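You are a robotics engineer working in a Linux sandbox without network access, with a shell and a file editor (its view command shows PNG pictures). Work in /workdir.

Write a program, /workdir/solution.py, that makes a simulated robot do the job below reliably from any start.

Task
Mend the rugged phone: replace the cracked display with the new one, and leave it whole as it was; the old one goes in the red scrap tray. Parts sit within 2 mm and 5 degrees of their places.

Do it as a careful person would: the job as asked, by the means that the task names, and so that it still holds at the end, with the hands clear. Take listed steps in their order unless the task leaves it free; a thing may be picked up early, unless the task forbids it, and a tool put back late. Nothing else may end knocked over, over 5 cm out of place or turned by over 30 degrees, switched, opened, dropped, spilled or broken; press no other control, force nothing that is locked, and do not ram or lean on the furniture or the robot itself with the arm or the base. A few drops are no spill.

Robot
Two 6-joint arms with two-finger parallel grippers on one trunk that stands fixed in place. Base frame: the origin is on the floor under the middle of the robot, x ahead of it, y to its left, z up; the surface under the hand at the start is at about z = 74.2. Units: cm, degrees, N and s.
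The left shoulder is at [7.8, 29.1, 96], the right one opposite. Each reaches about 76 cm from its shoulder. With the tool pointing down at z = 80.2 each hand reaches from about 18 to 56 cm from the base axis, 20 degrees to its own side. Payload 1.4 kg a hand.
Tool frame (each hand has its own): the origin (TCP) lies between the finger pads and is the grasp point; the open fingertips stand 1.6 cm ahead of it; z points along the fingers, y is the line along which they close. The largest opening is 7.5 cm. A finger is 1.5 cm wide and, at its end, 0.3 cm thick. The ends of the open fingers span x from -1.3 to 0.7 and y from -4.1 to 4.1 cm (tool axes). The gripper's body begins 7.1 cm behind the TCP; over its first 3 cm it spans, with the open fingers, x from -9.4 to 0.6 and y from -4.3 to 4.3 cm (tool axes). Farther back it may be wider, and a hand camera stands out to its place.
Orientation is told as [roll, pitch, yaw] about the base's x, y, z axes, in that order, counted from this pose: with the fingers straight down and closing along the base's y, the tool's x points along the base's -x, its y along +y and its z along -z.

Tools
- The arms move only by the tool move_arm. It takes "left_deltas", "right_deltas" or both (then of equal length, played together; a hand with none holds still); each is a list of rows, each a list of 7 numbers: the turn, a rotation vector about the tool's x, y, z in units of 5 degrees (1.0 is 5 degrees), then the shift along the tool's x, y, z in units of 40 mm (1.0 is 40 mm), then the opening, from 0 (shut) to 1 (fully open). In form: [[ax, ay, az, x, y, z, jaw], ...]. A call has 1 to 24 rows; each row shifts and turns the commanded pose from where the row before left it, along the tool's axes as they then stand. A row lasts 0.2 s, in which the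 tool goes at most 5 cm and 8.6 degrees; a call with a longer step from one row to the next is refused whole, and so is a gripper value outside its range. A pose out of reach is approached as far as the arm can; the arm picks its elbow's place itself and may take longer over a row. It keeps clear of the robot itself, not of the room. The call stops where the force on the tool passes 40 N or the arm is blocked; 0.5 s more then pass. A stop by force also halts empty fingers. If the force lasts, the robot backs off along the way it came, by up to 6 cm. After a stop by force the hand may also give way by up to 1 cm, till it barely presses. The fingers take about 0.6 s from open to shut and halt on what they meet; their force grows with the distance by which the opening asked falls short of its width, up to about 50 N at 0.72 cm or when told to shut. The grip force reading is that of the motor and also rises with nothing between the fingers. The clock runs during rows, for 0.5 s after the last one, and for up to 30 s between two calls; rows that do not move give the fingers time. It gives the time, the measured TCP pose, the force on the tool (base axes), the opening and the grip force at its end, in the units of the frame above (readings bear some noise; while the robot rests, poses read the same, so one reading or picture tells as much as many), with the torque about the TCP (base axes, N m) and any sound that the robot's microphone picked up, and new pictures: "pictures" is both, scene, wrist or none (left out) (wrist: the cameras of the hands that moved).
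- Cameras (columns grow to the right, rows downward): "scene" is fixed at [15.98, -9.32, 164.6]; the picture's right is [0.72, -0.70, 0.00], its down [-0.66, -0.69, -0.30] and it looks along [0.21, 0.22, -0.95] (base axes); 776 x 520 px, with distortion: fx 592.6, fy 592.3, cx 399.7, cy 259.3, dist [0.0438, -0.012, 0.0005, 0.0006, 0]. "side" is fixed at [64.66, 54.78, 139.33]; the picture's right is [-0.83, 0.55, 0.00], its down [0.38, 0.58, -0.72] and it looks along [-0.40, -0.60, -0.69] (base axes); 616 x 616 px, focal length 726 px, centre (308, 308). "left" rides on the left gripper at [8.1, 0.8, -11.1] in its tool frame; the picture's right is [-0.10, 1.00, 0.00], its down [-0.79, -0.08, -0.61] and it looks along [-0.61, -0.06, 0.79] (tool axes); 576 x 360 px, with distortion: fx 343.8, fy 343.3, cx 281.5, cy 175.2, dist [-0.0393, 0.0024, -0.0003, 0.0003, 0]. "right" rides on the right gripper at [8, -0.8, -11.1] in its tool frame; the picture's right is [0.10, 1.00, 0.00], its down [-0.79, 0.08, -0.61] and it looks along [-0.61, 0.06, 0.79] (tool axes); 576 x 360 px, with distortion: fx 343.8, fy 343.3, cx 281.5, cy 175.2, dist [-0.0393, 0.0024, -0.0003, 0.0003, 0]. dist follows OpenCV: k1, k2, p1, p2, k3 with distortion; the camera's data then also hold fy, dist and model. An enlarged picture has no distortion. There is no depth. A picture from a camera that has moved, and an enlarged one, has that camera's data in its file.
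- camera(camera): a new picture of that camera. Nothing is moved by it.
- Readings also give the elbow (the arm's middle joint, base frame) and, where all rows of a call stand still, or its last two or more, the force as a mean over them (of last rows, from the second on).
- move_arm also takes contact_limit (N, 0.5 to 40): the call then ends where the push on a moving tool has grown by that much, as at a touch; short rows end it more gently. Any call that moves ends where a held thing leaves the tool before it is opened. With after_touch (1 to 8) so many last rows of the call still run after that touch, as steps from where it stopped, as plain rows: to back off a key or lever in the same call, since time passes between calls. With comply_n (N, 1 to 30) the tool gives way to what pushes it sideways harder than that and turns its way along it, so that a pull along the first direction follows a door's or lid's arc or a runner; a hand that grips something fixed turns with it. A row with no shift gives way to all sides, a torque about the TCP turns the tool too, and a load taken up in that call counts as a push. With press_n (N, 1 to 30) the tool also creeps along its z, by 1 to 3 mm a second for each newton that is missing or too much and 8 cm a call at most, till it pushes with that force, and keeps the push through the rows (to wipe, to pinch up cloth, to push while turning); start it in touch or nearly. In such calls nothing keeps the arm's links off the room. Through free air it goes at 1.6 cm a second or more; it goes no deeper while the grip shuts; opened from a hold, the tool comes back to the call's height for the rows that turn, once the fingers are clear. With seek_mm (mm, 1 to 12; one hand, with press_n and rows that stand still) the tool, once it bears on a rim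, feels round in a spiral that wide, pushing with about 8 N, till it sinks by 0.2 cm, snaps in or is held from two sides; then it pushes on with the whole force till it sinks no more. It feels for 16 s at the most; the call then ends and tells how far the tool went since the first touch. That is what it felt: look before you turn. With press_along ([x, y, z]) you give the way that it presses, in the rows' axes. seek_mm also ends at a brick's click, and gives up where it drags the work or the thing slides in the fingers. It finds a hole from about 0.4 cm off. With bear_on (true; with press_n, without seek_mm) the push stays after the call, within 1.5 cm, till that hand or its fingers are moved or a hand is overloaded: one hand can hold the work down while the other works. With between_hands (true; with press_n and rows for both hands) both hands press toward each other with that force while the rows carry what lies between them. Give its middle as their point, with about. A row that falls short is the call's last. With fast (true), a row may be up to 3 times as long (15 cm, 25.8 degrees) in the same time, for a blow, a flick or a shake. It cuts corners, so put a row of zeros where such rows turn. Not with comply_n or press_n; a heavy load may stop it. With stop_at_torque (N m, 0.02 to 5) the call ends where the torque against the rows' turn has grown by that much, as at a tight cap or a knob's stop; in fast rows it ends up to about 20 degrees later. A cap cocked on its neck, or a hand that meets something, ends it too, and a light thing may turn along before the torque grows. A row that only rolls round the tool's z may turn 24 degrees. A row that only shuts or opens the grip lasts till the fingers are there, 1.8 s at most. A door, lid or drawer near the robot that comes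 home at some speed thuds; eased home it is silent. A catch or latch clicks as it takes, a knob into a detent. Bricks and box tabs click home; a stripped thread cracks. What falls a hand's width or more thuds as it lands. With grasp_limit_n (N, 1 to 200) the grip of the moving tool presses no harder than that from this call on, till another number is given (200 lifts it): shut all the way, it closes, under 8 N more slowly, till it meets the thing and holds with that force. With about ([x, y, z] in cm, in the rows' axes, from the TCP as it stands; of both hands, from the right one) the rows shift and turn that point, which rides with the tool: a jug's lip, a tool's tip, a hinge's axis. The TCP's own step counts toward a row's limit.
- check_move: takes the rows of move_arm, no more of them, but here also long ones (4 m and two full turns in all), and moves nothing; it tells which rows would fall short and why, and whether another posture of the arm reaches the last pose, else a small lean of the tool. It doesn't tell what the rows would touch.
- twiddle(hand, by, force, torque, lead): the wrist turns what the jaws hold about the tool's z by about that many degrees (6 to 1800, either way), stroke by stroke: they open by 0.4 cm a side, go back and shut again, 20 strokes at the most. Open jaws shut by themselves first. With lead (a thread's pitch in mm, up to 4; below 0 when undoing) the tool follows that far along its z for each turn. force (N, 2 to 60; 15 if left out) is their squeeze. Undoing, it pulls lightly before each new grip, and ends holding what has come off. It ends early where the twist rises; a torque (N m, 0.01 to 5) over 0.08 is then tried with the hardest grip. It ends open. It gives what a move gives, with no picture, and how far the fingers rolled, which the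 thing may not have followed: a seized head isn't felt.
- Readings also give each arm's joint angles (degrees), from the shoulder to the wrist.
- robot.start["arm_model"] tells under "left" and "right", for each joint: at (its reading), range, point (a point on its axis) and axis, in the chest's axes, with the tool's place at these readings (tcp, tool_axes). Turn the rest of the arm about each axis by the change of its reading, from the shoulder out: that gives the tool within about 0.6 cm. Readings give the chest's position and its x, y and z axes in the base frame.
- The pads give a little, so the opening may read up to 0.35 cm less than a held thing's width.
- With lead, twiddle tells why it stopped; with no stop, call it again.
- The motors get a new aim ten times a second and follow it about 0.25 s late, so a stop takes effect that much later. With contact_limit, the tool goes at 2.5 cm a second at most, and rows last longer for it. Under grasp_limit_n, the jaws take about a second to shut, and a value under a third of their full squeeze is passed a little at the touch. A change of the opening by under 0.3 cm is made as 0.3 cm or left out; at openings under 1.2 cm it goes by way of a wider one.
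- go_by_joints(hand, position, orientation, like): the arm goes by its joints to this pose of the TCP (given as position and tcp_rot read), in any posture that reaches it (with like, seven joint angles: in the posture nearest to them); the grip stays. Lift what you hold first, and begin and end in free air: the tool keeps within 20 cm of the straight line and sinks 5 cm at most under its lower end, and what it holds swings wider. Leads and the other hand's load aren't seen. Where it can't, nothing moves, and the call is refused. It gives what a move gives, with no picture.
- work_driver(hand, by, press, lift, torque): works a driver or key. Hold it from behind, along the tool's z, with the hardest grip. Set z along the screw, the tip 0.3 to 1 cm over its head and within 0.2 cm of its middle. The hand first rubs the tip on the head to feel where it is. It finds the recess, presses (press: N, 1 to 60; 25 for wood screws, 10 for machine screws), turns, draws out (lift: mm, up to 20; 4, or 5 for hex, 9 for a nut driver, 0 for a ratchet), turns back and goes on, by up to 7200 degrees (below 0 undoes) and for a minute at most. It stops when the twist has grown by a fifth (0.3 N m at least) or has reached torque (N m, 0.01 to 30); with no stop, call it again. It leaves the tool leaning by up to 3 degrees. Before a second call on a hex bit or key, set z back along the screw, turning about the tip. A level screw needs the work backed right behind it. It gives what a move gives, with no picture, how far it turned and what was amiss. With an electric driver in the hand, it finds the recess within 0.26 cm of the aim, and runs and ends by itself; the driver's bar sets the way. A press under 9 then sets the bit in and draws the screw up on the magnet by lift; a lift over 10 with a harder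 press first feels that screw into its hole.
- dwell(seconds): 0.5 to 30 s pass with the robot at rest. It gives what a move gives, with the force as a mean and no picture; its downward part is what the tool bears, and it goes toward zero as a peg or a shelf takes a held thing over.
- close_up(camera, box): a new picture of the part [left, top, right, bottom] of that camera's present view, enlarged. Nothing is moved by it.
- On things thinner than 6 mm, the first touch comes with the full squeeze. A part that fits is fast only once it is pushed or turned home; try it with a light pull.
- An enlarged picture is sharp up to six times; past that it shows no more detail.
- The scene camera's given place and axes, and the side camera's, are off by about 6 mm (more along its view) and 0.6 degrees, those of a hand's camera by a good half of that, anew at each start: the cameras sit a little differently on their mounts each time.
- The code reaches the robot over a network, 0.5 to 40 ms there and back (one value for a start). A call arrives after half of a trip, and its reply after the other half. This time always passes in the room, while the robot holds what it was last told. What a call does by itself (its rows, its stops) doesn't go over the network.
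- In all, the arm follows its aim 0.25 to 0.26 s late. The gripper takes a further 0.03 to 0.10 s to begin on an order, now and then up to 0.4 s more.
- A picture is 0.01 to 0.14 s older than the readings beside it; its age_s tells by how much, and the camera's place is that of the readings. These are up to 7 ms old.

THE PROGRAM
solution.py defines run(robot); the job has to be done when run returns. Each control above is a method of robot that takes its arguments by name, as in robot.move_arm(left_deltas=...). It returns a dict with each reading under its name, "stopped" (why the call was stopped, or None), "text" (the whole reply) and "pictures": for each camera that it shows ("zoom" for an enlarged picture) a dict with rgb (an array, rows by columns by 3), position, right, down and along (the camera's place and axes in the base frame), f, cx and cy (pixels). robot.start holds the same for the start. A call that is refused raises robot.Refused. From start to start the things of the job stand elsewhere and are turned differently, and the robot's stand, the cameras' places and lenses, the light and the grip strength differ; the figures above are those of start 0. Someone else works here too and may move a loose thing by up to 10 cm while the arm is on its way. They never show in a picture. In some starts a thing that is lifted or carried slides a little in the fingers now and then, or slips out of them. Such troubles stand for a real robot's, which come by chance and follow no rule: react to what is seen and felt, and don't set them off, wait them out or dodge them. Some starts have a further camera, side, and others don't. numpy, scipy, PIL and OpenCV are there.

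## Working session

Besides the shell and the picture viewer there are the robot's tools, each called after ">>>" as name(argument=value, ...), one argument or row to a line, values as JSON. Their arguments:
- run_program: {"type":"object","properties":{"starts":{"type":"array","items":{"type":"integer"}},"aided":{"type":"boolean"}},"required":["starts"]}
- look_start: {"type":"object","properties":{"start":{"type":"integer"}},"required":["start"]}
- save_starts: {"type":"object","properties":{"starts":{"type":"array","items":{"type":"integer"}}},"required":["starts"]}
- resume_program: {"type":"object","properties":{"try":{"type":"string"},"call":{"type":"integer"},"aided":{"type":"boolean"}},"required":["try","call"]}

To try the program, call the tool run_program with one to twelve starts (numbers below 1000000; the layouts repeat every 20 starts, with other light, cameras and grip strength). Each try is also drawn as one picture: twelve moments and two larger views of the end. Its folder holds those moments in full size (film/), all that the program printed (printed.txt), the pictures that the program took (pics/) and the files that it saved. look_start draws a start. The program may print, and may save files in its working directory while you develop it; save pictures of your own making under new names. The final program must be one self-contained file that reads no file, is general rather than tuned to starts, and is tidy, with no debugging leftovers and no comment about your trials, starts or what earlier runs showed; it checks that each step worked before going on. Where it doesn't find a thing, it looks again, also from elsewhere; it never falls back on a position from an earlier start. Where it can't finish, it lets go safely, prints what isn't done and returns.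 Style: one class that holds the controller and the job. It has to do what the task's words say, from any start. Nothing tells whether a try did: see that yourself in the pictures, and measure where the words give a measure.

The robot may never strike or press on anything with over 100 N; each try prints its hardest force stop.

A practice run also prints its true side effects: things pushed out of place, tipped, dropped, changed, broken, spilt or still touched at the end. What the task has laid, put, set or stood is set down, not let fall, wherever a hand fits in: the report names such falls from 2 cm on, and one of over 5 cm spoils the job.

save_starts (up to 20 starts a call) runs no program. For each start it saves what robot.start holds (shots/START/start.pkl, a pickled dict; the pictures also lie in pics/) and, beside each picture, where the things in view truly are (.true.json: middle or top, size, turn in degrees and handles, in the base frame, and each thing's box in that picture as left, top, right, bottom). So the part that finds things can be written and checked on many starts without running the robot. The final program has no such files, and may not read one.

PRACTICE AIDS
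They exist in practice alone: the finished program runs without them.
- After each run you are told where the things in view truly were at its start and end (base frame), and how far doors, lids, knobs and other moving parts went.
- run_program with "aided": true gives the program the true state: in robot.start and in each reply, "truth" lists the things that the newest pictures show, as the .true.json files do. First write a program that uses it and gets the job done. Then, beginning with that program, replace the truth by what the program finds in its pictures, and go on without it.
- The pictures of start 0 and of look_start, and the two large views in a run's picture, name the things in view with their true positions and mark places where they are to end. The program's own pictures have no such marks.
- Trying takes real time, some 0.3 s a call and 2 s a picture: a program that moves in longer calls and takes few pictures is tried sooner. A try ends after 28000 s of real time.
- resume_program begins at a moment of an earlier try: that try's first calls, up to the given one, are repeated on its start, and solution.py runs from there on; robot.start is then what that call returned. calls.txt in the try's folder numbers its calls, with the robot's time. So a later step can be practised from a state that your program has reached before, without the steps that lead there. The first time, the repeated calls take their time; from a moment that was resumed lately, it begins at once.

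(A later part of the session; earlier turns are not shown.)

```bash
cd /workdir; sed -n 1,560p dev/p2.py
```

```text
# ---------------------------------------------------------------- the parts and how they are handled

CLOSE_VIEW, LONG_VIEW = [130, 0, 430, 190], [85, 0, 475, 244]       # boxes in a hand camera's picture

# size: half length, half width and height. The fingers open to opening and take the part with their tips that
# high above its foot, at along from its middle. It meets the phone at entry above its seat, and counts as
# seated while its x, y, z and heading are within play. Its first look is the usual one off the phone, its second on it.
BUMPER = dict(size=(.86, 3.3, 1.35), opening=7.5, tips=.45, along=0, view=CLOSE_VIEW, entry=1., play=(.25, .2, .3, 3),
              pull_at=(0,))
BRACKET = dict(size=(.52, 2.2, .4), opening=5.7, tips=.1, view=CLOSE_VIEW, entry=.3, play=(.14, .13, .15, 2.5),
               perch=.33, sway=(.2, .1, .2, .3, .3, 1), looks=[bracket_shape(), bracket_shape(True)])
DISPLAY = dict(size=(5.65, 2.5, .5), opening=6.3, tips=.27, along=-3, view=LONG_VIEW, entry=.12, play=(.05, .07, .065, .8),
               perch=.13, mark=-4.5, sway=(.1, .1, .005, .05, .05, 1), looks=[display_shape(), display_shape(4.95), display_shape(5.195)])
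BEZEL = dict(size=(7.2, 3., .7), opening=7.3, tips=.12, along=-4, view=LONG_VIEW, entry=.4, play=(.2, .14, .35, 1.2),
             pull_at=(6, -6), drag_at=-6)

# In the order in which they come off.
PARTS = {
    'grey bumper': dict(BUMPER, looks=[bumper_shape('grey', -1)], seat=pose([-6.65, 0, 2.25])),
    'orange bumper': dict(BUMPER, looks=[bumper_shape('orange', 1)], seat=pose([6.65, 0, 2.25])),
    'bezel': dict(BEZEL, looks=[bezel_shape()], seat=pose([0, 0, 2.41])),
    'near bracket': dict(BRACKET, seat=pose([-6, 0, 2.53]), along=-.1),
    'far bracket': dict(BRACKET, seat=pose([6, 0, 2.53]), along=0),
    'cracked display': dict(DISPLAY, seat=pose([-.01, 0, 2.43]), tips=.23),
    'new display': dict(DISPLAY, seat=pose([-.01, 0, 2.43]))}
BRACKETS = ('far bracket', 'near bracket')
SNAP_FITS = ('bezel', 'grey bumper', 'orange bumper')
THINGS = dict(PARTS, fixture=dict(looks=[fixture_shape()], size=(9.2, 4.55, 1.8)),
              body=dict(looks=[body_shape()], size=(7.2, 2.85, 2.9)),
              tray=dict(looks=[tray_shape()], size=(8, 5.5, 2.4)),
              rest=dict(looks=[rest_shape()], size=(3.4, 2, 1.1)),
              reserve=dict(looks=[[]], size=(7.6, 5, .01)))      # mat that is kept free for the bezel

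HOME = dict(left=pose([27, 42, 94], DOWN), right=pose([27, -36, 94], DOWN))
NO_BIAS = (np.zeros(3), np.eye(3))
SNAP_FORCE, WEIGHT = 7., 2.         # the pull that a snap fit withstands, and the phone's weight
MOST_GIVE, MOST_PUSH = 7.8, 13.     # how far a pushing arm's aim may lie from its tool; what the glass bears
# The ranges of the pulling hand's lean, and of the holding hand's place on the glass, bearing and tilt.
PULL_CHOICES = [(0, 31), (-3.5, 3.5), (.3, 1.1), (10, 120), (25, 70)]
# In the phone's frame: the bench, and the leaflet that leans back behind the phone.
SURROUNDINGS = [corners(span(40), span(60), (-1, 0)),
                np.r_[corners((11, 40), span(60), [0]), corners((19, 40), span(60), [26])]]
FINE, ROUGH = np.array([.05, .05, .2, .7, .7, .4]), np.array([.12, .12, .2, 1, 1, 1])       # tolerances of a pose


def grasp_pose(name, lean, along=None):
    """The tool's pose in a part's frame, leaning forward by lean, with the fingers at its two sides."""
    axes = turn(y=-lean) @ DOWN
    tip = np.array([.05 + .01 * lean, 0, 1.6])
    height = PARTS[name]['tips'] + ((np.array([-.5, .62]) - tip[0]) * np.sin(np.radians(lean))).max()
    return pose([PARTS[name]['along'] if along is None else along, 0, height] - axes @ tip, axes)


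def mark_of(name):
    """The place on a part that the hand camera tells best."""
    return pose([PARTS[name].get('mark', 0), 0, 0])


def holding_way(body, x, y, bearing, tilt, spin):
    """The poses by which the shut right hand comes in from aside and touches the glass at x, y."""
    touch = body @ pose([x, y, 2.95], turn(z=bearing) @ turn(y=-tilt) @ turn(z=spin) @ DOWN) @ rise(-1.6)
    return [rise(2.2) @ touch @ rise(-9), rise(2.2) @ touch, touch]


def downward(T):
    """The way in which a slanted hand pushes on the phone: down, and a little along its fingers."""
    return np.r_[.2 * T[:2, 2] / np.linalg.norm(T[:2, 2]), -1]


def holding_force(pull_at, hold_at):
    """The push that keeps the phone from tipping about its other end when a snap fit is pulled off."""
    end = THINGS['body']['size'][0]
    return (SNAP_FORCE * (end + abs(pull_at)) - WEIGHT * end) / (end + hold_at * np.sign(pull_at))


def width_of(name):
    return 2 * PARTS[name]['size'][1]


def pieces_of(name):
    return [solid['corners'] for solid in THINGS[name]['looks'][0]]


def box_of(name):
    length, width, height = THINGS[name]['size']
    return [corners(span(length), span(width), (0, height))]


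def underside(pieces, step=.6):
    """Points all over the lower faces of these upright pieces."""
    def spaced(values):
        return np.linspace(values.min(), values.max(), int(np.ptp(values) / step) + 2)

    return np.concatenate([corners(spaced(piece[:, 0]), spaced(piece[:, 1]), [piece[:, 2].min()]) for piece in pieces])


class Mender:
    """The controller of both arms, what is known of the bench, and the job. Whatever goes wrong
    raises a RuntimeError, after which the hands are brought to safety and the step is tried again."""

    def __init__(self, robot):
        self.robot = robot
        self.reply = robot.start
        self.part = None                                                    # the one that is being worked on
        self.arm = {hand: arm_model(robot.start, hand) for hand in HOME}
        self.aim = {hand: self.reading(hand) for hand in HOME}
        self.jaw = {hand: 1. for hand in HOME}
        self.friction = {hand: np.array(FRICTION) for hand in HOME}
        self.play = {hand: np.zeros(6) for hand in HOME}
        self.bias = {hand: NO_BIAS for hand in HOME}                        # true against read pose
        self.in_camera = {}                                                 # each tool, seen from its camera
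        self.things = {}                                                    # name: what it is on, pose, shape
        self.free = np.zeros(GRID.shape[:2], bool)                          # where bare mat was seen
        self.spot = {}                                                      # where each part last lay on the bench
        self.snapped = set(SNAP_FITS)
        self.astray = set()                                                 # parts that fell or were moved
        self.way_out = []                                                   # of the hand that holds the phone down
        self.felt = None                                                    # the held part's line of sight, once felt
        self.attempt = 0
        self.misfits = 0                                                    # times that this part did not sit

    # ------------------------------------------------------------ readings and what is where

    def reading(self, hand):
        return pose(self.reply[hand + '_position'], turn(*self.reply[hand + '_tcp_rot']) @ DOWN)

    def opening(self, hand):
        return self.reply[hand + '_gripper_width']

    def joints(self, hand):
        """The joint readings, refined by the finer reading of the tool's place."""
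        q = np.array(self.reply[hand + '_joint angles'])[JOINTS]
        weight = np.array([6., 6, 6, 1, 1, 1])
        rows = np.r_[jacobian(self.arm[hand], q) * weight[:, None], np.eye(6)]
        error = np.r_[gap(self.reading(hand), forward(self.arm[hand], q)) * weight, np.zeros(6)]
        return q + np.linalg.lstsq(rows, error, rcond=None)[0]

    def reckoned(self, hand):
        """The tool's pose by the readings, less the play in the gears."""
        return stepped(self.reading(hand), -jacobian(self.arm[hand], self.joints(hand)) @ self.play[hand])

    def tool(self, hand):
        """Where the tool truly is."""
        shift, twist_axes = self.bias[hand]
        return pose(shift) @ self.reckoned(hand) @ pose(axes=twist_axes)

    def as_read(self, hand, T):
        """What the readings will say when the tool truly is at T."""
        shift, twist_axes = self.bias[hand]
        return pose(-shift) @ T @ pose(axes=twist_axes.T)

    def where(self, name):
        if name in self.things:
            return self.where(self.things[name]['on']) @ self.things[name]['pose']
        return np.eye(4) if name == 'bench' else self.tool(name)

    def put(self, name, on, T):
        """Note that a thing now is at T, on the bench, on another thing or in a hand."""
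        shape = THINGS[name]['looks'][:2][-1 if on == 'body' else 0]
        self.things[name] = dict(on=on, pose=inv(self.where(on)) @ T, shape=shape)

    def on(self, base):
        return [name for name, thing in self.things.items() if thing['on'] == base]

    def seat(self, name):
        return self.where('body') @ PARTS[name]['seat']

    def off_seat(self, name):
        return gap(inv(self.seat(name) @ mark_of(name)) @ self.where(name) @ mark_of(name), np.eye(4))

    def sight(self, name):
        """The line from the left camera to a held part, in the tool's axes."""
        return (self.things[name]['pose'] @ mark_of(name) - inv(self.in_camera['left']))[:3, 3]

    def ground(self, points, margin, pieces=box_of, but=None):
        """The height of whatever lies under each point, or within the margin of it."""
        top = np.full(points.shape[:-1], BENCH)
        for name in set(self.things) - {but, *self.on('left'), *self.on('right')}:
            T = self.where(name)
            level = inv(flat(*T[:2, 3], 0, heading(T)))
            plan = apply(level, points)[..., :2]
            for piece in pieces(name):
                piece = apply(level @ T, piece)
                inside = ((plan > piece[:, :2].min(0) - margin) & (plan < piece[:, :2].max(0) + margin)).all(-1)
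                top[inside] = np.maximum(top[inside], piece[:, 2].max())
        return top

    def lowered(self, name, T):
        """The pose T, raised or lowered until the part just touches what lies under it."""
        points = apply(T, underside(pieces_of(name), .25))
        return rise((self.ground(points, -.1, pieces_of, name) - points[:, 2]).max()) @ T

    def resting(self, name):
        """The ways in which a stray part might lie where it is: as low as it can, level, or leaning to a side."""
        T = level = flat(*self.where(name)[:3, 3], heading(self.where(name)))
        points = underside(pieces_of(name), .25)
        for _ in range(4):
            at = apply(T, points)
            plan = np.c_[apply(inv(level), at)[:, :2], np.ones(len(at))]
            least = self.ground(at, -.1, pieces_of, name) - points[:, 2]
            pitch, roll, _ = np.degrees(np.arctan(linprog([0, 0, 1], -plan, -least, bounds=[span(1), span(1), span(1e3)]).x))
            T = level @ pose(axes=turn(roll, -pitch))
        return [self.lowered(name, T) for T in [T] + [level @ pose(axes=turn(roll)) for roll in (0, -28, 28)]]

    # ------------------------------------------------------------ moving

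    def rows(self, hand, way):
        rows = []
        for before, T in zip([self.aim[hand]] + way, way):
            v, axes = gap(T, before), before[:3, :3]
            rows.append([*map(float, axes.T @ v[3:] / 5), *map(float, axes.T @ v[:3] / 4), self.jaw[hand]])
        return rows

    def command(self, hand, goals, **options):
        """Send the arm's aim along these poses."""
        way = [T for before, goal in zip([self.aim[hand]] + goals, goals) for T in between(before, goal, 4.8, 8.3)]
        for first in range(0, len(way), 24):
            stretch = way[first:first + 24]
            self.heed(hand, stretch[-1], self.robot.move_arm(**{hand + '_deltas': self.rows(hand, stretch)}, **options))
            self.verify(hand)

    def heed(self, hand, aim, reply):
        """Take in what a move gave."""
        before = self.joints(hand)
        self.aim[hand], self.reply = aim, reply
        self.play[hand] = np.clip(self.play[hand] + self.joints(hand) - before, -BACKLASH, BACKLASH)
        sound = reply['text'].partition('heard:')[2]
        if 'pop' in sound:
            self.snapped.discard(self.part)
        elif 'snap' in sound and self.part in SNAP_FITS:
            self.snapped.add(self.part)

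    def verify(self, hand):
        if self.reply['stopped'] or 'out of reach' in self.reply['text']:
            trouble = self.reply['stopped'] or f'a pose was out of reach of the {hand} arm'
            for each in HOME:
                self.aim[each] = self.reading(each)
                self.set_aim(each, self.aim[each])
            raise RuntimeError(trouble)
        for name in self.on(hand):
            if self.opening(hand) < width_of(name) - .5:
                raise RuntimeError(f'the {name} slipped out of the fingers')

    def set_aim(self, hand, T):
        """Set the aim outright: rows only add to it, so that it drifts, and a stop leaves it unknown."""
        angles = Rotation.from_matrix(T[:3, :3] @ DOWN).as_euler('xyz', degrees=True)
        try:
            self.heed(hand, T, self.robot.go_by_joints(hand=hand, position=T[:3, 3].tolist(), orientation=angles.tolist(),
                                                       like=self.reply[hand + '_joint angles']))
        except self.robot.Refused:
            rows = self.rows(hand, between(self.aim[hand], T, 4.8, 8.3) + [T])
            self.heed(hand, T, self.robot.move_arm(**{hand + '_deltas': rows}))

    def leading(self, hand, q, direction):
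        """The aim that makes the joints come to q in these directions, or rest there."""
        up, down = self.friction[hand]
        return forward(self.arm[hand], q + np.where(direction > 0, up, np.where(direction < 0, -down, (up - down) / 2)))

    def glide(self, hand, *goals, step=2.):
        """Move in straight lines through these true poses."""
        arm, q = self.arm[hand], self.joints(hand)
        T, way = forward(arm, q), []
        for goal in goals:
            for T in between(T, self.as_read(hand, goal), step, min(3 * step, 7.5)):
                before, q = q, inverse(arm, T, q)
                if q is None or q[2] < 20:
                    raise RuntimeError(f'the {hand} arm cannot reach that far')
                way.append(self.leading(hand, q, (q - before) * (np.abs(q - before) > .03)))
        self.command(hand, way + way[-1:])

    def lift(self, hand, height, step=.6):
        self.glide(hand, rise(height) @ self.tool(hand), step=step)

    def travel(self, hand, goal):
        """Go to a true pose by a low way on which the fingers and their load clear everything."""
        points, step, room = np.concatenate(hand_pieces(hand, self.opening(hand))[:4]), 3., 1.8
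        for name in self.on(hand):
            points, step, room = np.r_[points, apply(self.things[name]['pose'], underside(box_of(name)))], 1.5, 1.
< truncated lines 281-310 >
... 2] = 1
        return matrix / np.array(tolerance)[:, None]

    def within(self, hand, goal, tolerance):
        return np.abs(self.gauge(hand, tolerance) @ gap(goal, self.tool(hand))).max() < 1

    def nudge(self, hand, goal, tolerance):
        """One small move toward a true pose, by those joints that do more good than their jitter does harm."""
        q, gauge = self.joints(hand), self.gauge(hand, tolerance)
        J = jacobian(self.arm[hand], q)
        effect, error = gauge @ J, gauge @ gap(goal, self.tool(hand))
        jitter = np.c_[np.linalg.solve(J, .04 * np.eye(6)), .09 * np.eye(6)]
        options = []
        for moved in list(itertools.product((False, True), repeat=6))[1:]:
            change, moved = np.zeros(6), np.array(moved)
            change[moved] = np.linalg.lstsq(effect[:, moved], error, rcond=None)[0]
            cost = ((error - effect @ change) ** 2).sum() + ((effect[:, moved] @ jitter[moved]) ** 2).sum()
            options.append((cost, change))
        change = min(options, key=lambda option: option[0])[1]
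        change = .85 * change + (BACKLASH * np.sign(change) - self.play[hand]) * (change != 0)
        self.set_aim(hand, self.leading(hand, q + change, change))
        self.verify(hand)
        made = (self.joints(hand) - q) * np.sign(change)
        short = np.where(made < .4 * np.abs(change), .3, np.clip(np.abs(change) - made, -.4, .3))
        known = self.friction[hand]
        known[(change < 0).astype(int), range(6)] += .2 * short * (change != 0)
        known[:] = np.clip(known, np.multiply(FRICTION, .6), np.multiply(FRICTION, 1.6))

    def settle(self, hand, goal, tolerance, tries=12):
        """Nudge the tool until it is within these six tolerances of a true pose."""
        for _ in range(tries):
            if self.within(hand, goal, tolerance):
                return
            self.nudge(hand, goal, tolerance)

    def lower(self, hand, height):
        """Sink to this height by the shoulder alone, so that the jitter of the other joints plays no part."""
        q = self.joints(hand)
        change = np.zeros(6)
        change[1] = (height - self.tool(hand)[2, 3]) / jacobian(self.arm[hand], q)[2, 1]
        count = int(abs(change[1]) / .3) + 1
        self.command(hand, [self.leading(hand, q + change * (i + 1) / count, change) for i in range(count)])

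    def relax(self, hand):
        self.command(hand, [self.leading(hand, self.joints(hand), np.zeros(6))])

    def grip(self, hand, opening, force=25):
        if force > 25 or abs(opening / 7.5 - self.jaw[hand]) > .01:
            self.jaw[hand] = opening / 7.5
            self.command(hand, [self.aim[hand]] * 3, grasp_limit_n=force)

    # ------------------------------------------------------------ planning

    def posture(self, hand, T):
        return posture(self.arm[hand], self.as_read(hand, T))

    def bend(self, hand, T):
        """The elbow's bend with the tool at T; 0 if that is out of reach, or if the robot's base
        would be in the way of the hand camera or of its view."""
        (x, _, z), q = apply(T, [8.1, 0, -11.1]), self.posture(hand, T)
        return 0 if q is None or x < 20.5 and z < 86.5 or x < 17.8 and z < 95 else q[2]

    def can_go(self, **ways):
        """Whether the arms can follow these aims."""
        rows = {hand + '_deltas': self.rows(hand, way) for hand, way in ways.items()}
        return 'would fall short' not in self.robot.check_move(**rows)['text']

    def can_reach(self, hand, T):
        """Whether the tool can come down on this true pose, with a little to spare."""
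        return self.can_go(**{hand: [self.as_read(hand, pose(shift) @ T) for shift in ([0, 0, 4], [-.3, 0, -.7])]})

    def finger_room(self, name, grasp):
        """How far the ends of the fingers stay above whatever lies beside a part."""
        ends = [hand_pieces('left', opening)[:2] for opening in (width_of(name) + .6, width_of(name))]
        points = apply(self.where(name) @ grasp, np.reshape(ends, (-1, 3)))
        return (points[:, 2] - self.ground(points, 0, pieces_of, name)).min()

    def grasps(self, hand, name, *places, along=None):
        """Grasps with their merits: leaning little, but leaving the elbow well bent with the part at all these places."""
        pitch = -np.degrees(np.arcsin(places[0][2, 0]))
        options = []
        for lean in range(0, 31, 5):
            grasp = grasp_pose(name, lean + pitch, along)
            bend = min(self.bend(hand, T @ grasp) for T in places)
            options.append((grasp, max(min(bend, 58) - .3 * lean, 0)))
        return options

    def best_grasp(self, hand, name, *places):
        return max(self.grasps(hand, name, *places), key=lambda option: option[1])

    def rooms(self, name, near, margin=1.):
        """Poses on the mat with bare mat around them for a part and the fingers. The nearest come first,
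        unless they lie beside the phone or on the displays' ways, where a part that slips would fall on them."""
        half = np.array([max(PARTS[name]['size'][0], 1.6), PARTS[name]['opening'] / 2 + .4]) + margin
        size, phone = (2 * half / CELL).astype(int) | 1, self.where('fixture')
        points = np.dstack([GRID, np.full(GRID.shape[:2], BENCH)])
        bare = self.free & (self.ground(points, .6) == BENCH)
        fits = cv2.erode(bare.astype(np.uint8), np.ones(size))[::3, ::3] > 0
        ways = np.zeros(bare.shape, np.float32)
        for end, share in itertools.product(('tray', 'rest'), np.linspace(0, 1, 12)):
            middle = phone[:2, 3] + share * (self.where(end)[:2, 3] - phone[:2, 3])
            ways[(np.abs(GRID - middle) < ([7, 6] if share else [9, 9.5])).all(-1)] = 1
        places, crowding = points[::3, ::3][fits], cv2.blur(ways, size[::-1].tolist())[::3, ::3][fits]
        order = np.argsort(np.linalg.norm(places[:, :2] - near, axis=1) + 30 * np.sqrt(np.abs(crowding)))
        return [flat(*place, heading(phone)) for place in places[order] if place[0] + half[0] < phone[0, 3] + 10]

    def find_room(self, hand, name, near, usable):
        """The nearest room that is usable; looks over more of the mat while there is none."""
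        for _ in itertools.chain([None], self.vantages(hand, near)):
            for T in self.rooms(name, near):
                if usable(T):
                    return T
        raise RuntimeError('there is no room on the mat')

    def strength(self, q):
        """The hardest push on the phone that the soft right arm can give in this posture."""
        T = forward(self.arm['right'], q)
        give = np.linalg.norm(gap(pushing(self.arm['right'], q, 10 * downward(T)), T)[:3])
        return min(MOST_PUSH, 10 * MOST_GIVE / give)

    def plan_pull(self, name):
        """A grasp on a snap fit and a way in for the holding hand, with room between the hands and force to spare."""
        def merit(choice, along):
            grasp, way = grasp_pose(name, choice[0], along), holding_way(body, *choice[1:])
            holder, worker = [extents(T, shut) for T in way], extents(part @ grasp, gripping)
            room = min(clearance(holder[2][6:], others) - .3, clearance(holder[2], pulled) + .8)
            apart = min(clearance(extent, worker) - spare for extent, spare in zip(holder, (1.2, 0, 0)))
            value = min(apart, 2.2) + min(apart - 1, 0) + min(room, 1.5) + 2 * min(room - .7, 0)
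            if min(apart, room) < 0:
                return value - 20
            q, bend = self.posture('right', way[2]), min(self.bend('left', T @ grasp) for T in places)
            if q is None or not bend:
                return value - 10
            leeway = min(q[2] - 38, np.abs(q[:, None] - self.arm['right']['range']).min(), 18)
            spare = self.strength(q) - holding_force(PARTS[name]['seat'][0, 3] + along, choice[1])
            return value + (.35 + .1 * self.attempt) * min(spare, 1.5) + .08 * leeway + .05 * min(bend, 52)

        body, part = self.where('body'), self.where(name)
        places = [part] + [self.where(each) for each in ['reserve'] if name == 'bezel' and each in self.things]
        shut, gripping = hand_pieces('right', 0), hand_pieces('left', width_of(name))
        pulled = extents(part, [np.r_[piece, piece + [0, 0, .7]] for piece in pieces_of(name)])
        others = np.concatenate([extents(body, SURROUNDINGS)] + [extents(self.where(each), box_of(each)) for each in self.things])
        plans, rng = [], np.random.default_rng(self.attempt)
        for enough in (6.5, 5.5, 3):
            for along, spin in itertools.product(PARTS[name]['pull_at'], ((-115, -45), (45, 115))):
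                result = differential_evolution(lambda choice: -merit(choice, along), PULL_CHOICES + [spin], maxiter=28,
                                                popsize=7, polish=False, seed=rng)
                grasp, way = grasp_pose(name, result.x[0], along), holding_way(body, *result.x[1:])
                if self.can_go(left=[self.as_read('left', part @ grasp)] * 4, right=[self.aim['right']] + way):
                    plans.append((-result.fun, grasp, way))
            if plans and max(plan[0] for plan in plans) > enough:
                return max(plans, key=lambda plan: plan[0])[1:]
        raise RuntimeError(f'there is no way to hold the phone down beside the {name}')

    # ------------------------------------------------------------ looking

    def picture(self, camera, box=None):
        if box:
            view = make_view(self.robot.close_up(camera=camera, box=box)['pictures']['zoom'])
        else:
            view = make_view(self.robot.camera(camera=camera)['pictures'][camera])
        if camera in HOME:
            self.in_camera.setdefault(camera, inv(view['pose']) @ self.reading(camera))
        return dict(view, camera=camera)

    def scene(self, view):
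        """All known things as a scene whose root is a picture's camera."""
        scene, camera = {name: dict(thing) for name, thing in self.things.items()}, view['camera']
        for hand in HOME:
            scene[hand] = dict(on='bench', pose=self.tool(hand), shape=hand_shape(hand, self.opening(hand), .6))
        if camera not in HOME:
            return dict(scene, bench=dict(on='camera', pose=inv(view['pose'])))
        scene[camera] = dict(on='camera', pose=self.in_camera[camera], shape=hand_shape(camera, self.opening(camera), .15))
        return dict(scene, slack=dict(on=camera, pose=np.eye(4)), bench=dict(on='slack', pose=inv(self.tool(camera))))

    def match(self, view, names, spreads, search=0, least=.6):
        """Track these things in a picture; if enough of their edges match, keep the result and give their share."""
        scene, hand = self.scene(view), view['camera']
        for name in {*self.on(hand), *self.astray} - set(names):
            scene[name]['shape'] = [dict(solid, material=FINGER) for solid in scene[name]['shape']]
        share = track(view, scene, names, spreads, search)
        if share < least:
            return 0
        if 'slack' in spreads:
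            truly, read = inv(scene['slack']['pose'] @ scene['bench']['pose']), self.reckoned(hand)
            self.bias[hand] = (truly[:3, 3] - read[:3, 3], read[:3, :3].T @ truly[:3, :3])
        for name in set(spreads) & set(self.things):
            self.things[name]['pose'] = scene[name]['pose']
        return share

    def locate(self, view, names, spread, search=0, least=.6):
        """Match a thing, with what it carries, in any of its looks; a stray part also in any way that it may lie."""
        name = names[0]
        thing, results = self.things[name], []
        looks = sorted(THINGS[name]['looks'], key=lambda shape: shape is not thing['shape'])
        starts = [thing['pose']] + (self.resting(name) if search and name in self.astray else [])
        for start, shape in itertools.product(starts, looks):
            self.things[name] = dict(thing, pose=start, shape=shape)
            results.append((self.match(view, names, {name: spread}, search, least), self.things[name]))
            if results[-1][0] > (.85 if name in self.astray else 0):
                break
        share, self.things[name] = max(results, key=lambda result: result[0])
        return share

    def match_phone(self, view, search=0, loose=None):
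        """Correct a hand's bias by the phone; the left hand also follows the body's play in the fixture."""
        spreads = dict(slack=np.array([1, 1, 1, 3, 3, 3]) * (.22 + .7 * search ** .5))
        if view['camera'] == 'left':
            spreads['body'] = [.02, .02, 1e-3, 1e-2, 1e-2, .15]
        if loose:
            spreads[loose] = PARTS[loose].get('sway', (.1, .1, .05, .5, .5, 1))
        found = self.match(view, ['fixture', 'body'] + self.on('body'), spreads, search)
        play = np.array([.1, .1, 0, 0, 0, .8])
        self.things['body']['pose'] = twist(np.clip(gap(self.things['body']['pose'], np.eye(4)), -play, play))
        return found

    def see_phone(self, hand, box, search=0, loose=None):
        view = self.picture(hand, box)
        if not (self.match_phone(view, search, loose) or self.match_phone(view, search + 1.8, loose)):
            raise RuntimeError(f'the phone does not look as expected to the {hand} hand')
        return view

    def see(self, hand, name, search=0):
        """Correct a thing's pose by a close picture; says whether it is there."""
        box = THINGS[name].get('view', LONG_VIEW)
        if self.things[name]['on'] == 'body':
            view = self.see_phone(hand, box, search, None if name in self.snapped else name)
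            return (self.locate(view, [name], np.full(6, 1e-3), least=.4)
                    or self.locate(view, [name], [.5, .5, .3, 4, 4, 8], 1.2, .7))
        view, tilt = self.picture(hand, box), .3 if THINGS[name]['size'][0] < 1 else 1.
        if name in self.astray:
            tilt = 10 if search else 4
            self.match_phone(view, search)
        spread = [1, 1, .5, tilt, tilt, 5] if search else [.2, .2, .15, tilt / 2, tilt / 2, 1.5]
        return self.locate(view, [name], spread, search)

    def map_mat(self, view):
        """Note where a picture shows bare mat. The arms may hide it from the scene camera."""
        tone, known = overhead(view, self.scene(view), BENCH)
        mat = cv2.medianBlur((resemblance(tone, SHADE) > .4).astype(np.uint8), 7) > 0
        self.free = np.where(~grown(known != MAT, .6) & (mat | (view['camera'] in HOME)), mat, self.free)

    def vantages(self, hand, near):
        """Wide pictures of the bench from one place after another, beginning with those best for this point."""
        side = 1 if hand == 'left' else -1
        places = [pose([x, side * y, 90], DOWN) for x in (25, 35) for y in (-5, 9, 23, 37)]
        places.sort(key=lambda T: np.linalg.norm(T[:2, 3] + [5, 0] - near))
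        for T in [None] + [T for T in places if self.bend(hand, T)]:
            if T is None:
                for each in HOME:
                    self.go_home(each)
```

```bash
cd /workdir; sed -n 278,312p dev/p2.py; echo ......; sed -n 560,860p dev/p2.py
```

```text
        points, step, room = np.concatenate(hand_pieces(hand, self.opening(hand))[:4]), 3., 1.8
        for name in self.on(hand):
            points, step, room = np.r_[points, apply(self.things[name]['pose'], underside(box_of(name)))], 1.5, 1.
        start = self.tool(hand)
        way = [start] + between(start, goal, step, 2 * step)
        swept = np.array([apply(T, points) for T in way])
        heights = np.array([T[2, 3] for T in way])
        needed = heights + (self.ground(swept, step / 2 + .6) + room - swept[..., 2]).max(1)
        way = [rise(max(0, up)) @ T for up, T in zip(maximum_filter1d(needed, 3) - heights, way)]
        if way[0][2, 3] > start[2, 3] + .3:
            self.glide(hand, way[0], step=1.)
        self.glide(hand, *way[1:], step=1.2 * step)
        if way[-1][2, 3] > goal[2, 3] + .3:
            self.glide(hand, goal, step=1.)
        self.set_aim(hand, self.aim[hand])

    def go_home(self, hand):
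        if hand == 'right':
            self.bias[hand] = NO_BIAS
        if np.linalg.norm(gap(HOME[hand], self.tool(hand))[:3]) > 5:
            self.travel(hand, HOME[hand])

    def slant(self, hand):
        """How the tool moves when the shoulder alone lifts it by 1 cm."""
        column = jacobian(self.arm[hand], self.joints(hand))[:, 1]
        return column / column[2]

    def gauge(self, hand, tolerance):
        """The matrix that weighs a pose's error by these six tolerances. What is off sideways
        counts as it would be once the shoulder had put the height right."""
        matrix = np.eye(6)
        matrix[:, 2] = -self.slant(hand)
        matrix[2, 2] = 1
        return matrix / np.array(tolerance)[:, None]

......
                    self.go_home(each)
            else:
                self.travel(hand, T)
            view = self.picture('scene' if T is None else hand)
            self.map_mat(view)
            yield view

    def seek(self, hand, name, foot=0):
        """Search the bench for a thing whose foot is about so high, with what it carries."""
        last = self.where(name)
        names = [name] + self.on(name) + [part for base in self.on(name) for part in self.on(base)]
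        length, width, height = THINGS[name]['size']
        twins = [each for each in self.things if each != name and THINGS[each]['looks'] is THINGS[name]['looks']]
        self.put(name, 'bench', np.eye(4))
        template = from_above({each: self.things[each] for each in names}, np.hypot(length, width) + 1.5)
        self.put(name, 'bench', last)
        for view in self.vantages(hand, last[:2, 3]):
            others = {key: node for key, node in self.scene(view).items() if key not in names}
            places = best_places(template, *overhead(view, others, BENCH + foot + .8 * height))
            for x, y, yaw in places + [(*last[:2, 3], heading(last))] * (name in self.astray):
                self.put(name, 'bench', flat(x, y, BENCH + foot, yaw))
                if self.confirm(view, names) and all(
                        np.linalg.norm(gap(self.where(name), self.where(twin))[:2]) > 1.5 for twin in twins):
                    return
            self.put(name, 'bench', last)
        raise RuntimeError(f'the {name} is nowhere to be seen')

    def confirm(self, view, names):
        """Check a thing's supposed place in an enlarged picture, and refine it."""
        def along_sight(T, height):
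            return pose(eye + (T[:3, 3] - eye) * (height - eye[2]) / (T[2, 3] - eye[2]), T[:3, :3])

        name, guess = names[0], self.where(names[0])
        length, width, height = THINGS[name]['size']
        uv = pixels(view, apply(placed(self.scene(view), name), corners(span(length + 2), span(width + 2), (0, height))))
        half = np.minimum(np.array([1.6, 1]) * (np.ptp(uv, axis=0) / [3.2, 2]).max(), view['size'] / 2)
        middle = np.clip(uv.mean(0), half, view['size'] - half)
        view = self.picture(view['camera'], [int(v) for v in (*middle - half, *middle + half)])
        eye, tilt = inv(placed(self.scene(view), 'bench'))[:3, 3], 2
        if name in self.astray:
            tilt = 6
            self.put(name, 'bench', along_sight(guess, self.resting(name)[0][2, 3]))
            self.put(name, 'bench', self.resting(name)[0])
        if not self.locate(view, names, [1, 1, 1, tilt, tilt, 8], 1.5):
            return False
        T = self.where(name)
        if name in self.astray:
            self.things[name]['pose'] = along_sight(T, self.lowered(name, along_sight(T, guess[2, 3]))[2, 3])
        else:
            self.put(name, 'bench', along_sight(flat(*T[:3, 3], heading(T)), guess[2, 3]))
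        return True

    def calibrate(self, hand):
        """Find the fingers in the hand's own camera, over bare mat."""
        def above(T):
            return T @ pose([-3, 0, 4.6], DOWN)

        near = self.where('fixture')[:2, 3] + [-8 + 4 * self.attempt, 12 if hand == 'left' else -11]
        self.travel(hand, above(self.find_room(hand, 'grey bumper', near, lambda T: self.bend(hand, above(T)))))
        self.grip(hand, 5.3)
        view = self.picture(hand, CLOSE_VIEW)
        scene = {hand: dict(on='camera', pose=inv(view['pose']) @ self.reading(hand))}
        priors = {hand: (scene[hand]['pose'], np.array([.5, .5, .5, .3, .3, .3]))}
        points, tangents = finger_outline(self.opening(hand))
        for reach in (40, 12, 7, 4, 3):
            S = project_edges(view, scene[hand]['pose'], points, tangents)
            S.update(name=np.full(len(points), hand), a=np.full(len(points), FINGER), b=np.full(len(points), MAT))
            if reach > 12:
                shifts = [find_shifts(view, chosen(S, side * points[:, 1] > 0), np.eye(3), 1.1)[0] for side in (1, -1)]
                seen, quality = pixels(view, S['at'] + np.repeat(shifts, len(points) // 2, 0)), np.ones(len(points))
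            else:
                seen, quality = find_edges(view, S, reach)
            miss = adjust(view, scene, priors, S, seen, 2 * quality, min(8, max(1, reach / 3)))
        if ((quality > .2) & (np.abs(miss) < 1.3)).mean() < .75:
            raise RuntimeError(f'the {hand} fingers do not show clearly')
        self.in_camera[hand] = scene[hand]['pose']

    # ------------------------------------------------------------ taking and laying down

    def holds(self, hand, name):
        return -.5 < self.opening(hand) - width_of(name) < .15

    def grasp(self, hand, name, grasp):
        """Bring the open fingers down beside a part, steering by its picture, and shut them on it.
        They go higher where they meet something wider, and lower where they meet nothing."""
        def over(height):
            return self.where(name) @ rise(height) @ grasp

        part, stray = PARTS[name], name in self.astray
        opening = width_of(name) + .6 if stray else part['opening']
        self.grip(hand, opening)
        self.travel(hand, over(part['size'][2] + 2))
        self.expect(hand, name, 2)
        self.glide(hand, over(part['size'][2] + .6), step=.7)
        self.expect(hand, name, .6)
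        room = self.finger_room(name, grasp) if stray else 0
        height = -np.clip(room, part['tips'] - part['size'][2] + .2, part['tips'] - .05) * stray
        if room + height > -.15:
            self.settle(hand, over(part['size'][2] + .3), ROUGH, 6)
            self.glide(hand, over(height + .03), step=.3)
        for _ in range(4 * (room + height > -.15)):
            self.settle(hand, over(height), [.12, .12, .06, 1, 1, 1.5], 6)
            self.expect(hand, name)
            self.settle(hand, over(height), [.25, .2, .06, 2, 2, 3], 8)
            self.relax(hand)
            self.grip(hand, width_of(name) - 1.1)
            if self.holds(hand, name):
                if self.things[name]['on'] == 'bench' and not stray:
                    self.spot[name] = self.where(name)
                x, _, z, roll, pitch, _ = gap(grasp @ inv(self.tool(hand)) @ self.where(name), np.eye(4))
                self.put(name, hand, self.tool(hand) @ inv(grasp) @ twist(np.array([x, 0, z, roll, pitch, 0])))
                return
            height += .08 if self.opening(hand) > width_of(name) else -.15
            self.grip(hand, opening)
        if stray:
            self.drag(hand, name)
        raise RuntimeError(f'the fingers did not get hold of the {name}')

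    def drag(self, hand, name):
        """Draw a stray part toward lower ground, under the shut fingertips."""
        T, (length, width, height) = self.where(name), PARTS[name]['size']
        around = apply(T, underside([corners(span(length), span(width + 1.5), [0])]))
        shifts = [turn(z=bearing)[:, 0] * 3 for bearing in range(0, 360, 15)]
        shift = min(shifts, key=lambda shift: (self.ground(around + shift, 0, but=name) ** 2).sum())
        top = apply(T, [PARTS[name].get('drag_at', 0), 0, height])
        touch = max((pose(top, turn(y=-lean) @ DOWN) @ rise(-1.6) for lean in (0, 15, 30)),
                    key=lambda T: min(self.bend(hand, T), 50))
        self.lift(hand, 3)
        self.grip(hand, 0)
        self.travel(hand, rise(1.5) @ touch)
        self.glide(hand, rise(-2) @ touch, pose(1.5 * shift) @ rise(-2.8) @ touch, step=.4)
        self.relax(hand)
        self.lift(hand, 4)

    def expect(self, hand, name, search=0):
        """Make sure that a thing is about where it was; if not, have the step begin anew."""
        if self.see(hand, name, search):
            return
        if name == 'tray':
            self.seek(hand, name)
        elif name not in self.snapped:
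            self.lose(name)
        raise RuntimeError(f'the {name} was not where it had been')

    def lose(self, name):
        T = self.where(name)
        self.put(name, 'bench', self.lowered(name, flat(*T[:3, 3], heading(T))))
        self.astray.add(name)

    def take(self, hand, name, destination):
        """Pick up a loose part with a grasp that also suits its destination; a stray one where there is room."""
        if self.things[name]['on'] == hand:
            return
        T, stray = self.where(name), name in self.astray
        alongs = [None] + [0, -2, 2, -4, 4] * (stray and PARTS[name]['size'][0] > 4)
        options = [(merit + 100 * min(self.finger_room(name, grasp), 0) * stray - 2 * rank, grasp)
                   for rank, along in enumerate(alongs) for grasp, merit in self.grasps(hand, name, T, destination, along=along)
                   if merit]
        for _, grasp in sorted(options, key=lambda option: -option[0]):
            if self.can_reach(hand, T @ grasp):
                self.grasp(hand, name, grasp)
                return self.lift(hand, 1.3, .4)
        raise RuntimeError(f'the {name} is out of reach')

    def lay(self, hand, name, T):
        """Set the held part down at T, let go and see that it lies there."""
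        goal = T @ inv(self.things[name]['pose'])
        self.travel(hand, rise(1.2) @ goal)
        self.glide(hand, rise(-.7) @ goal, step=.3)
        self.relax(hand)
        self.put(name, 'bench', flat(*self.where(name)[:2, 3], T[2, 3], heading(self.where(name))))
        self.astray.discard(name)
        self.grip(hand, PARTS[name]['opening'])
        self.lift(hand, PARTS[name]['size'][2] + 2)
        self.expect(hand, name, 1.3)

    def park(self, hand, name, near, suits):
        """Lay the held part on the nearest free mat that suits."""
        def usable(T):
            return suits(T) and self.bend(hand, T @ held) > 42 and self.can_reach(hand, T @ held)

        held = inv(self.things[name]['pose'])
        for _ in range(4):
            T = self.find_room(hand, name, near, usable)
            self.travel(hand, rise(3) @ T @ held)
            self.map_mat(self.picture(hand))
            if any(np.allclose(T, room) for room in self.rooms(name, near, .4)):
                return self.lay(hand, name, T)
        raise RuntimeError(f'there is no room for the {name}')

    # ------------------------------------------------------------ snap fits

    def rehearse(self, way):
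        """Learn the right hand's bias on its way in, before the left hand hides the phone from it."""
        self.grip('right', 0)
        self.way_out = way[:1]
        for T, step, search in zip(way, (3, 1.5), (6, 1.2)):
            self.glide('right', T, step=step)
            self.see_phone('right', LONG_VIEW, search)
        self.stop_holding()

    def hold_down(self, way):
        """Press the phone into its fixture with the tips of the shut right hand."""
        back, over, touch = way
        self.way_out = [back]
        self.glide('right', back, step=3)
        self.set_aim('right', self.aim['right'])
        self.glide('right', over, step=1.5)
        self.settle('right', over, [.25, .25, .4, 2, 2, 2], 4)
        self.way_out = [self.tool('right'), back]
        self.glide('right', rise(-1.) @ touch, step=.5)
        q = self.joints('right')
        aims = [pushing(self.arm['right'], q, force * downward(touch)) for force in np.linspace(2, self.strength(q), 8)]
        while aims and not self.can_go(right=aims):
            aims.pop()
        if self.part in self.snapped:
            self.command('right', aims)

    def stop_holding(self):
        way, self.way_out = self.way_out, []
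        if way:
            self.relax('right')
            self.glide('right', *way, step=1.2)
            self.glide('right', HOME['right'], step=3)
            self.set_aim('right', self.aim['right'])

    def pull_off(self, name):
        """Pull a snap fit off the phone, which the other hand holds down."""
        for hand in HOME:
            self.go_home(hand)
        grasp, way = self.plan_pull(name)
        self.rehearse(way)
        self.grasp('left', name, grasp)
        self.hold_down(way)
        start = self.tool('left')
        for height in (.7, 1.2, 1.8, 2.5, 3.5):
            if name in self.snapped and self.tool('left')[2, 3] < start[2, 3] + .6:
                self.glide('left', rise(height) @ start, step=.25)
        if name in self.snapped and not (self.tool('left')[2, 3] > start[2, 3] + .6 and self.phone_lies_flat()):
            self.glide('left', rise(-.2) @ start, step=.25)
            raise RuntimeError(f'the {name} did not come off')
        if name == 'bezel':     # it springs up and pivots in the fingers; the phone levels it again
            self.glide('left', rise(.4) @ start, step=.3)
        self.stop_holding()
        self.glide('left', rise(2) @ start, step=.4)
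        self.snapped.discard(name)
        self.see_fit(name, 1)

    def phone_lies_flat(self):
        view = self.see_phone('left', LONG_VIEW, .6)
        return self.match(view, ['body'] + self.on('body'), dict(body=np.full(6, 1e-3)), least=.75)

    def press(self, name, most):
        """Push down harder and harder until the part snaps in."""
        q = self.joints('left')
        for force in range(8, most + 1, 4):
            if name not in self.snapped:
                self.command('left', [pushing(self.arm['left'], q, [0, 0, -force])] * 2)
        self.command('left', [self.leading('left', q, np.zeros(6))])

    def press_home(self, name):
        """Press on a snap fit that lies on its seat, with a fingertip on either side of its middle."""
        def over(height):
            return rise(height) @ self.seat(name) @ touch

        part = PARTS[name]
        grasp, _ = self.best_grasp('left', name, self.seat(name) @ pose([-part['along'], 0, 0]))
        touch = pose([-part['along'], 0, part['size'][2] - part['tips']]) @ grasp
        self.grip('left', 5.)
        self.travel('left', over(1.8))
        self.see_phone('left', LONG_VIEW, 1.2)
        self.glide('left', over(.7), step=.5)
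        self.settle('left', stepped(over(.1), self.slant('left') * .5), [.2, .07, .2, 1, 1, 1])
        self.lower('left', over(-.1)[2, 3])
        self.press(name, 32)
        self.lift('left', 2)

    # ------------------------------------------------------------ fitting

    def measure_hold(self, name):
        """See how the part sits in the left hand, over the bare place that it came from."""
        above = rise(1.3) @ self.spot[name] @ inv(self.things[name]['pose'])
        if np.linalg.norm(gap(above, self.tool('left'))[:3]) > 2:
            self.travel('left', above)
        self.put(name, 'left', self.where(name))
        self.felt = None
        view = self.picture('left', PARTS[name]['view'])
        if not (self.match(view, [name], {name: [.2, .05, .2, 1, .5, .5]}, .4, .65)
                or self.match(view, [name], {name: [.5, .1, .5, 2, 8, 1]}, 1.2)):
            raise RuntimeError(f'the {name} does not show clearly in the hand')

    def see_fit(self, name, search=0):
        """See the phone and the part that is held over it. A picture tells little of how far off the part is,
        so that stays as it was felt, unless the part has slid in the fingers."""
        view, held = self.see_phone('left', PARTS[name]['view'], search), self.things[name]
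        held['shape'], before, distance = PARTS[name]['looks'][:2][-1], held['pose'], np.linalg.norm(self.sight(name))
        if (not self.match(view, [name], {name: [.06, .02, .06, .5, .5, .3]}, least=.7)
                or np.abs(gap(held['pose'], before) / [.08, .08, .08, 1, 1, 1]).max() > 1):
            self.match(view, [name], {name: [.4, .05, .4, 1, 5, 1]}, .8, .75)
        if self.felt is not None:
            line = self.sight(name)
```

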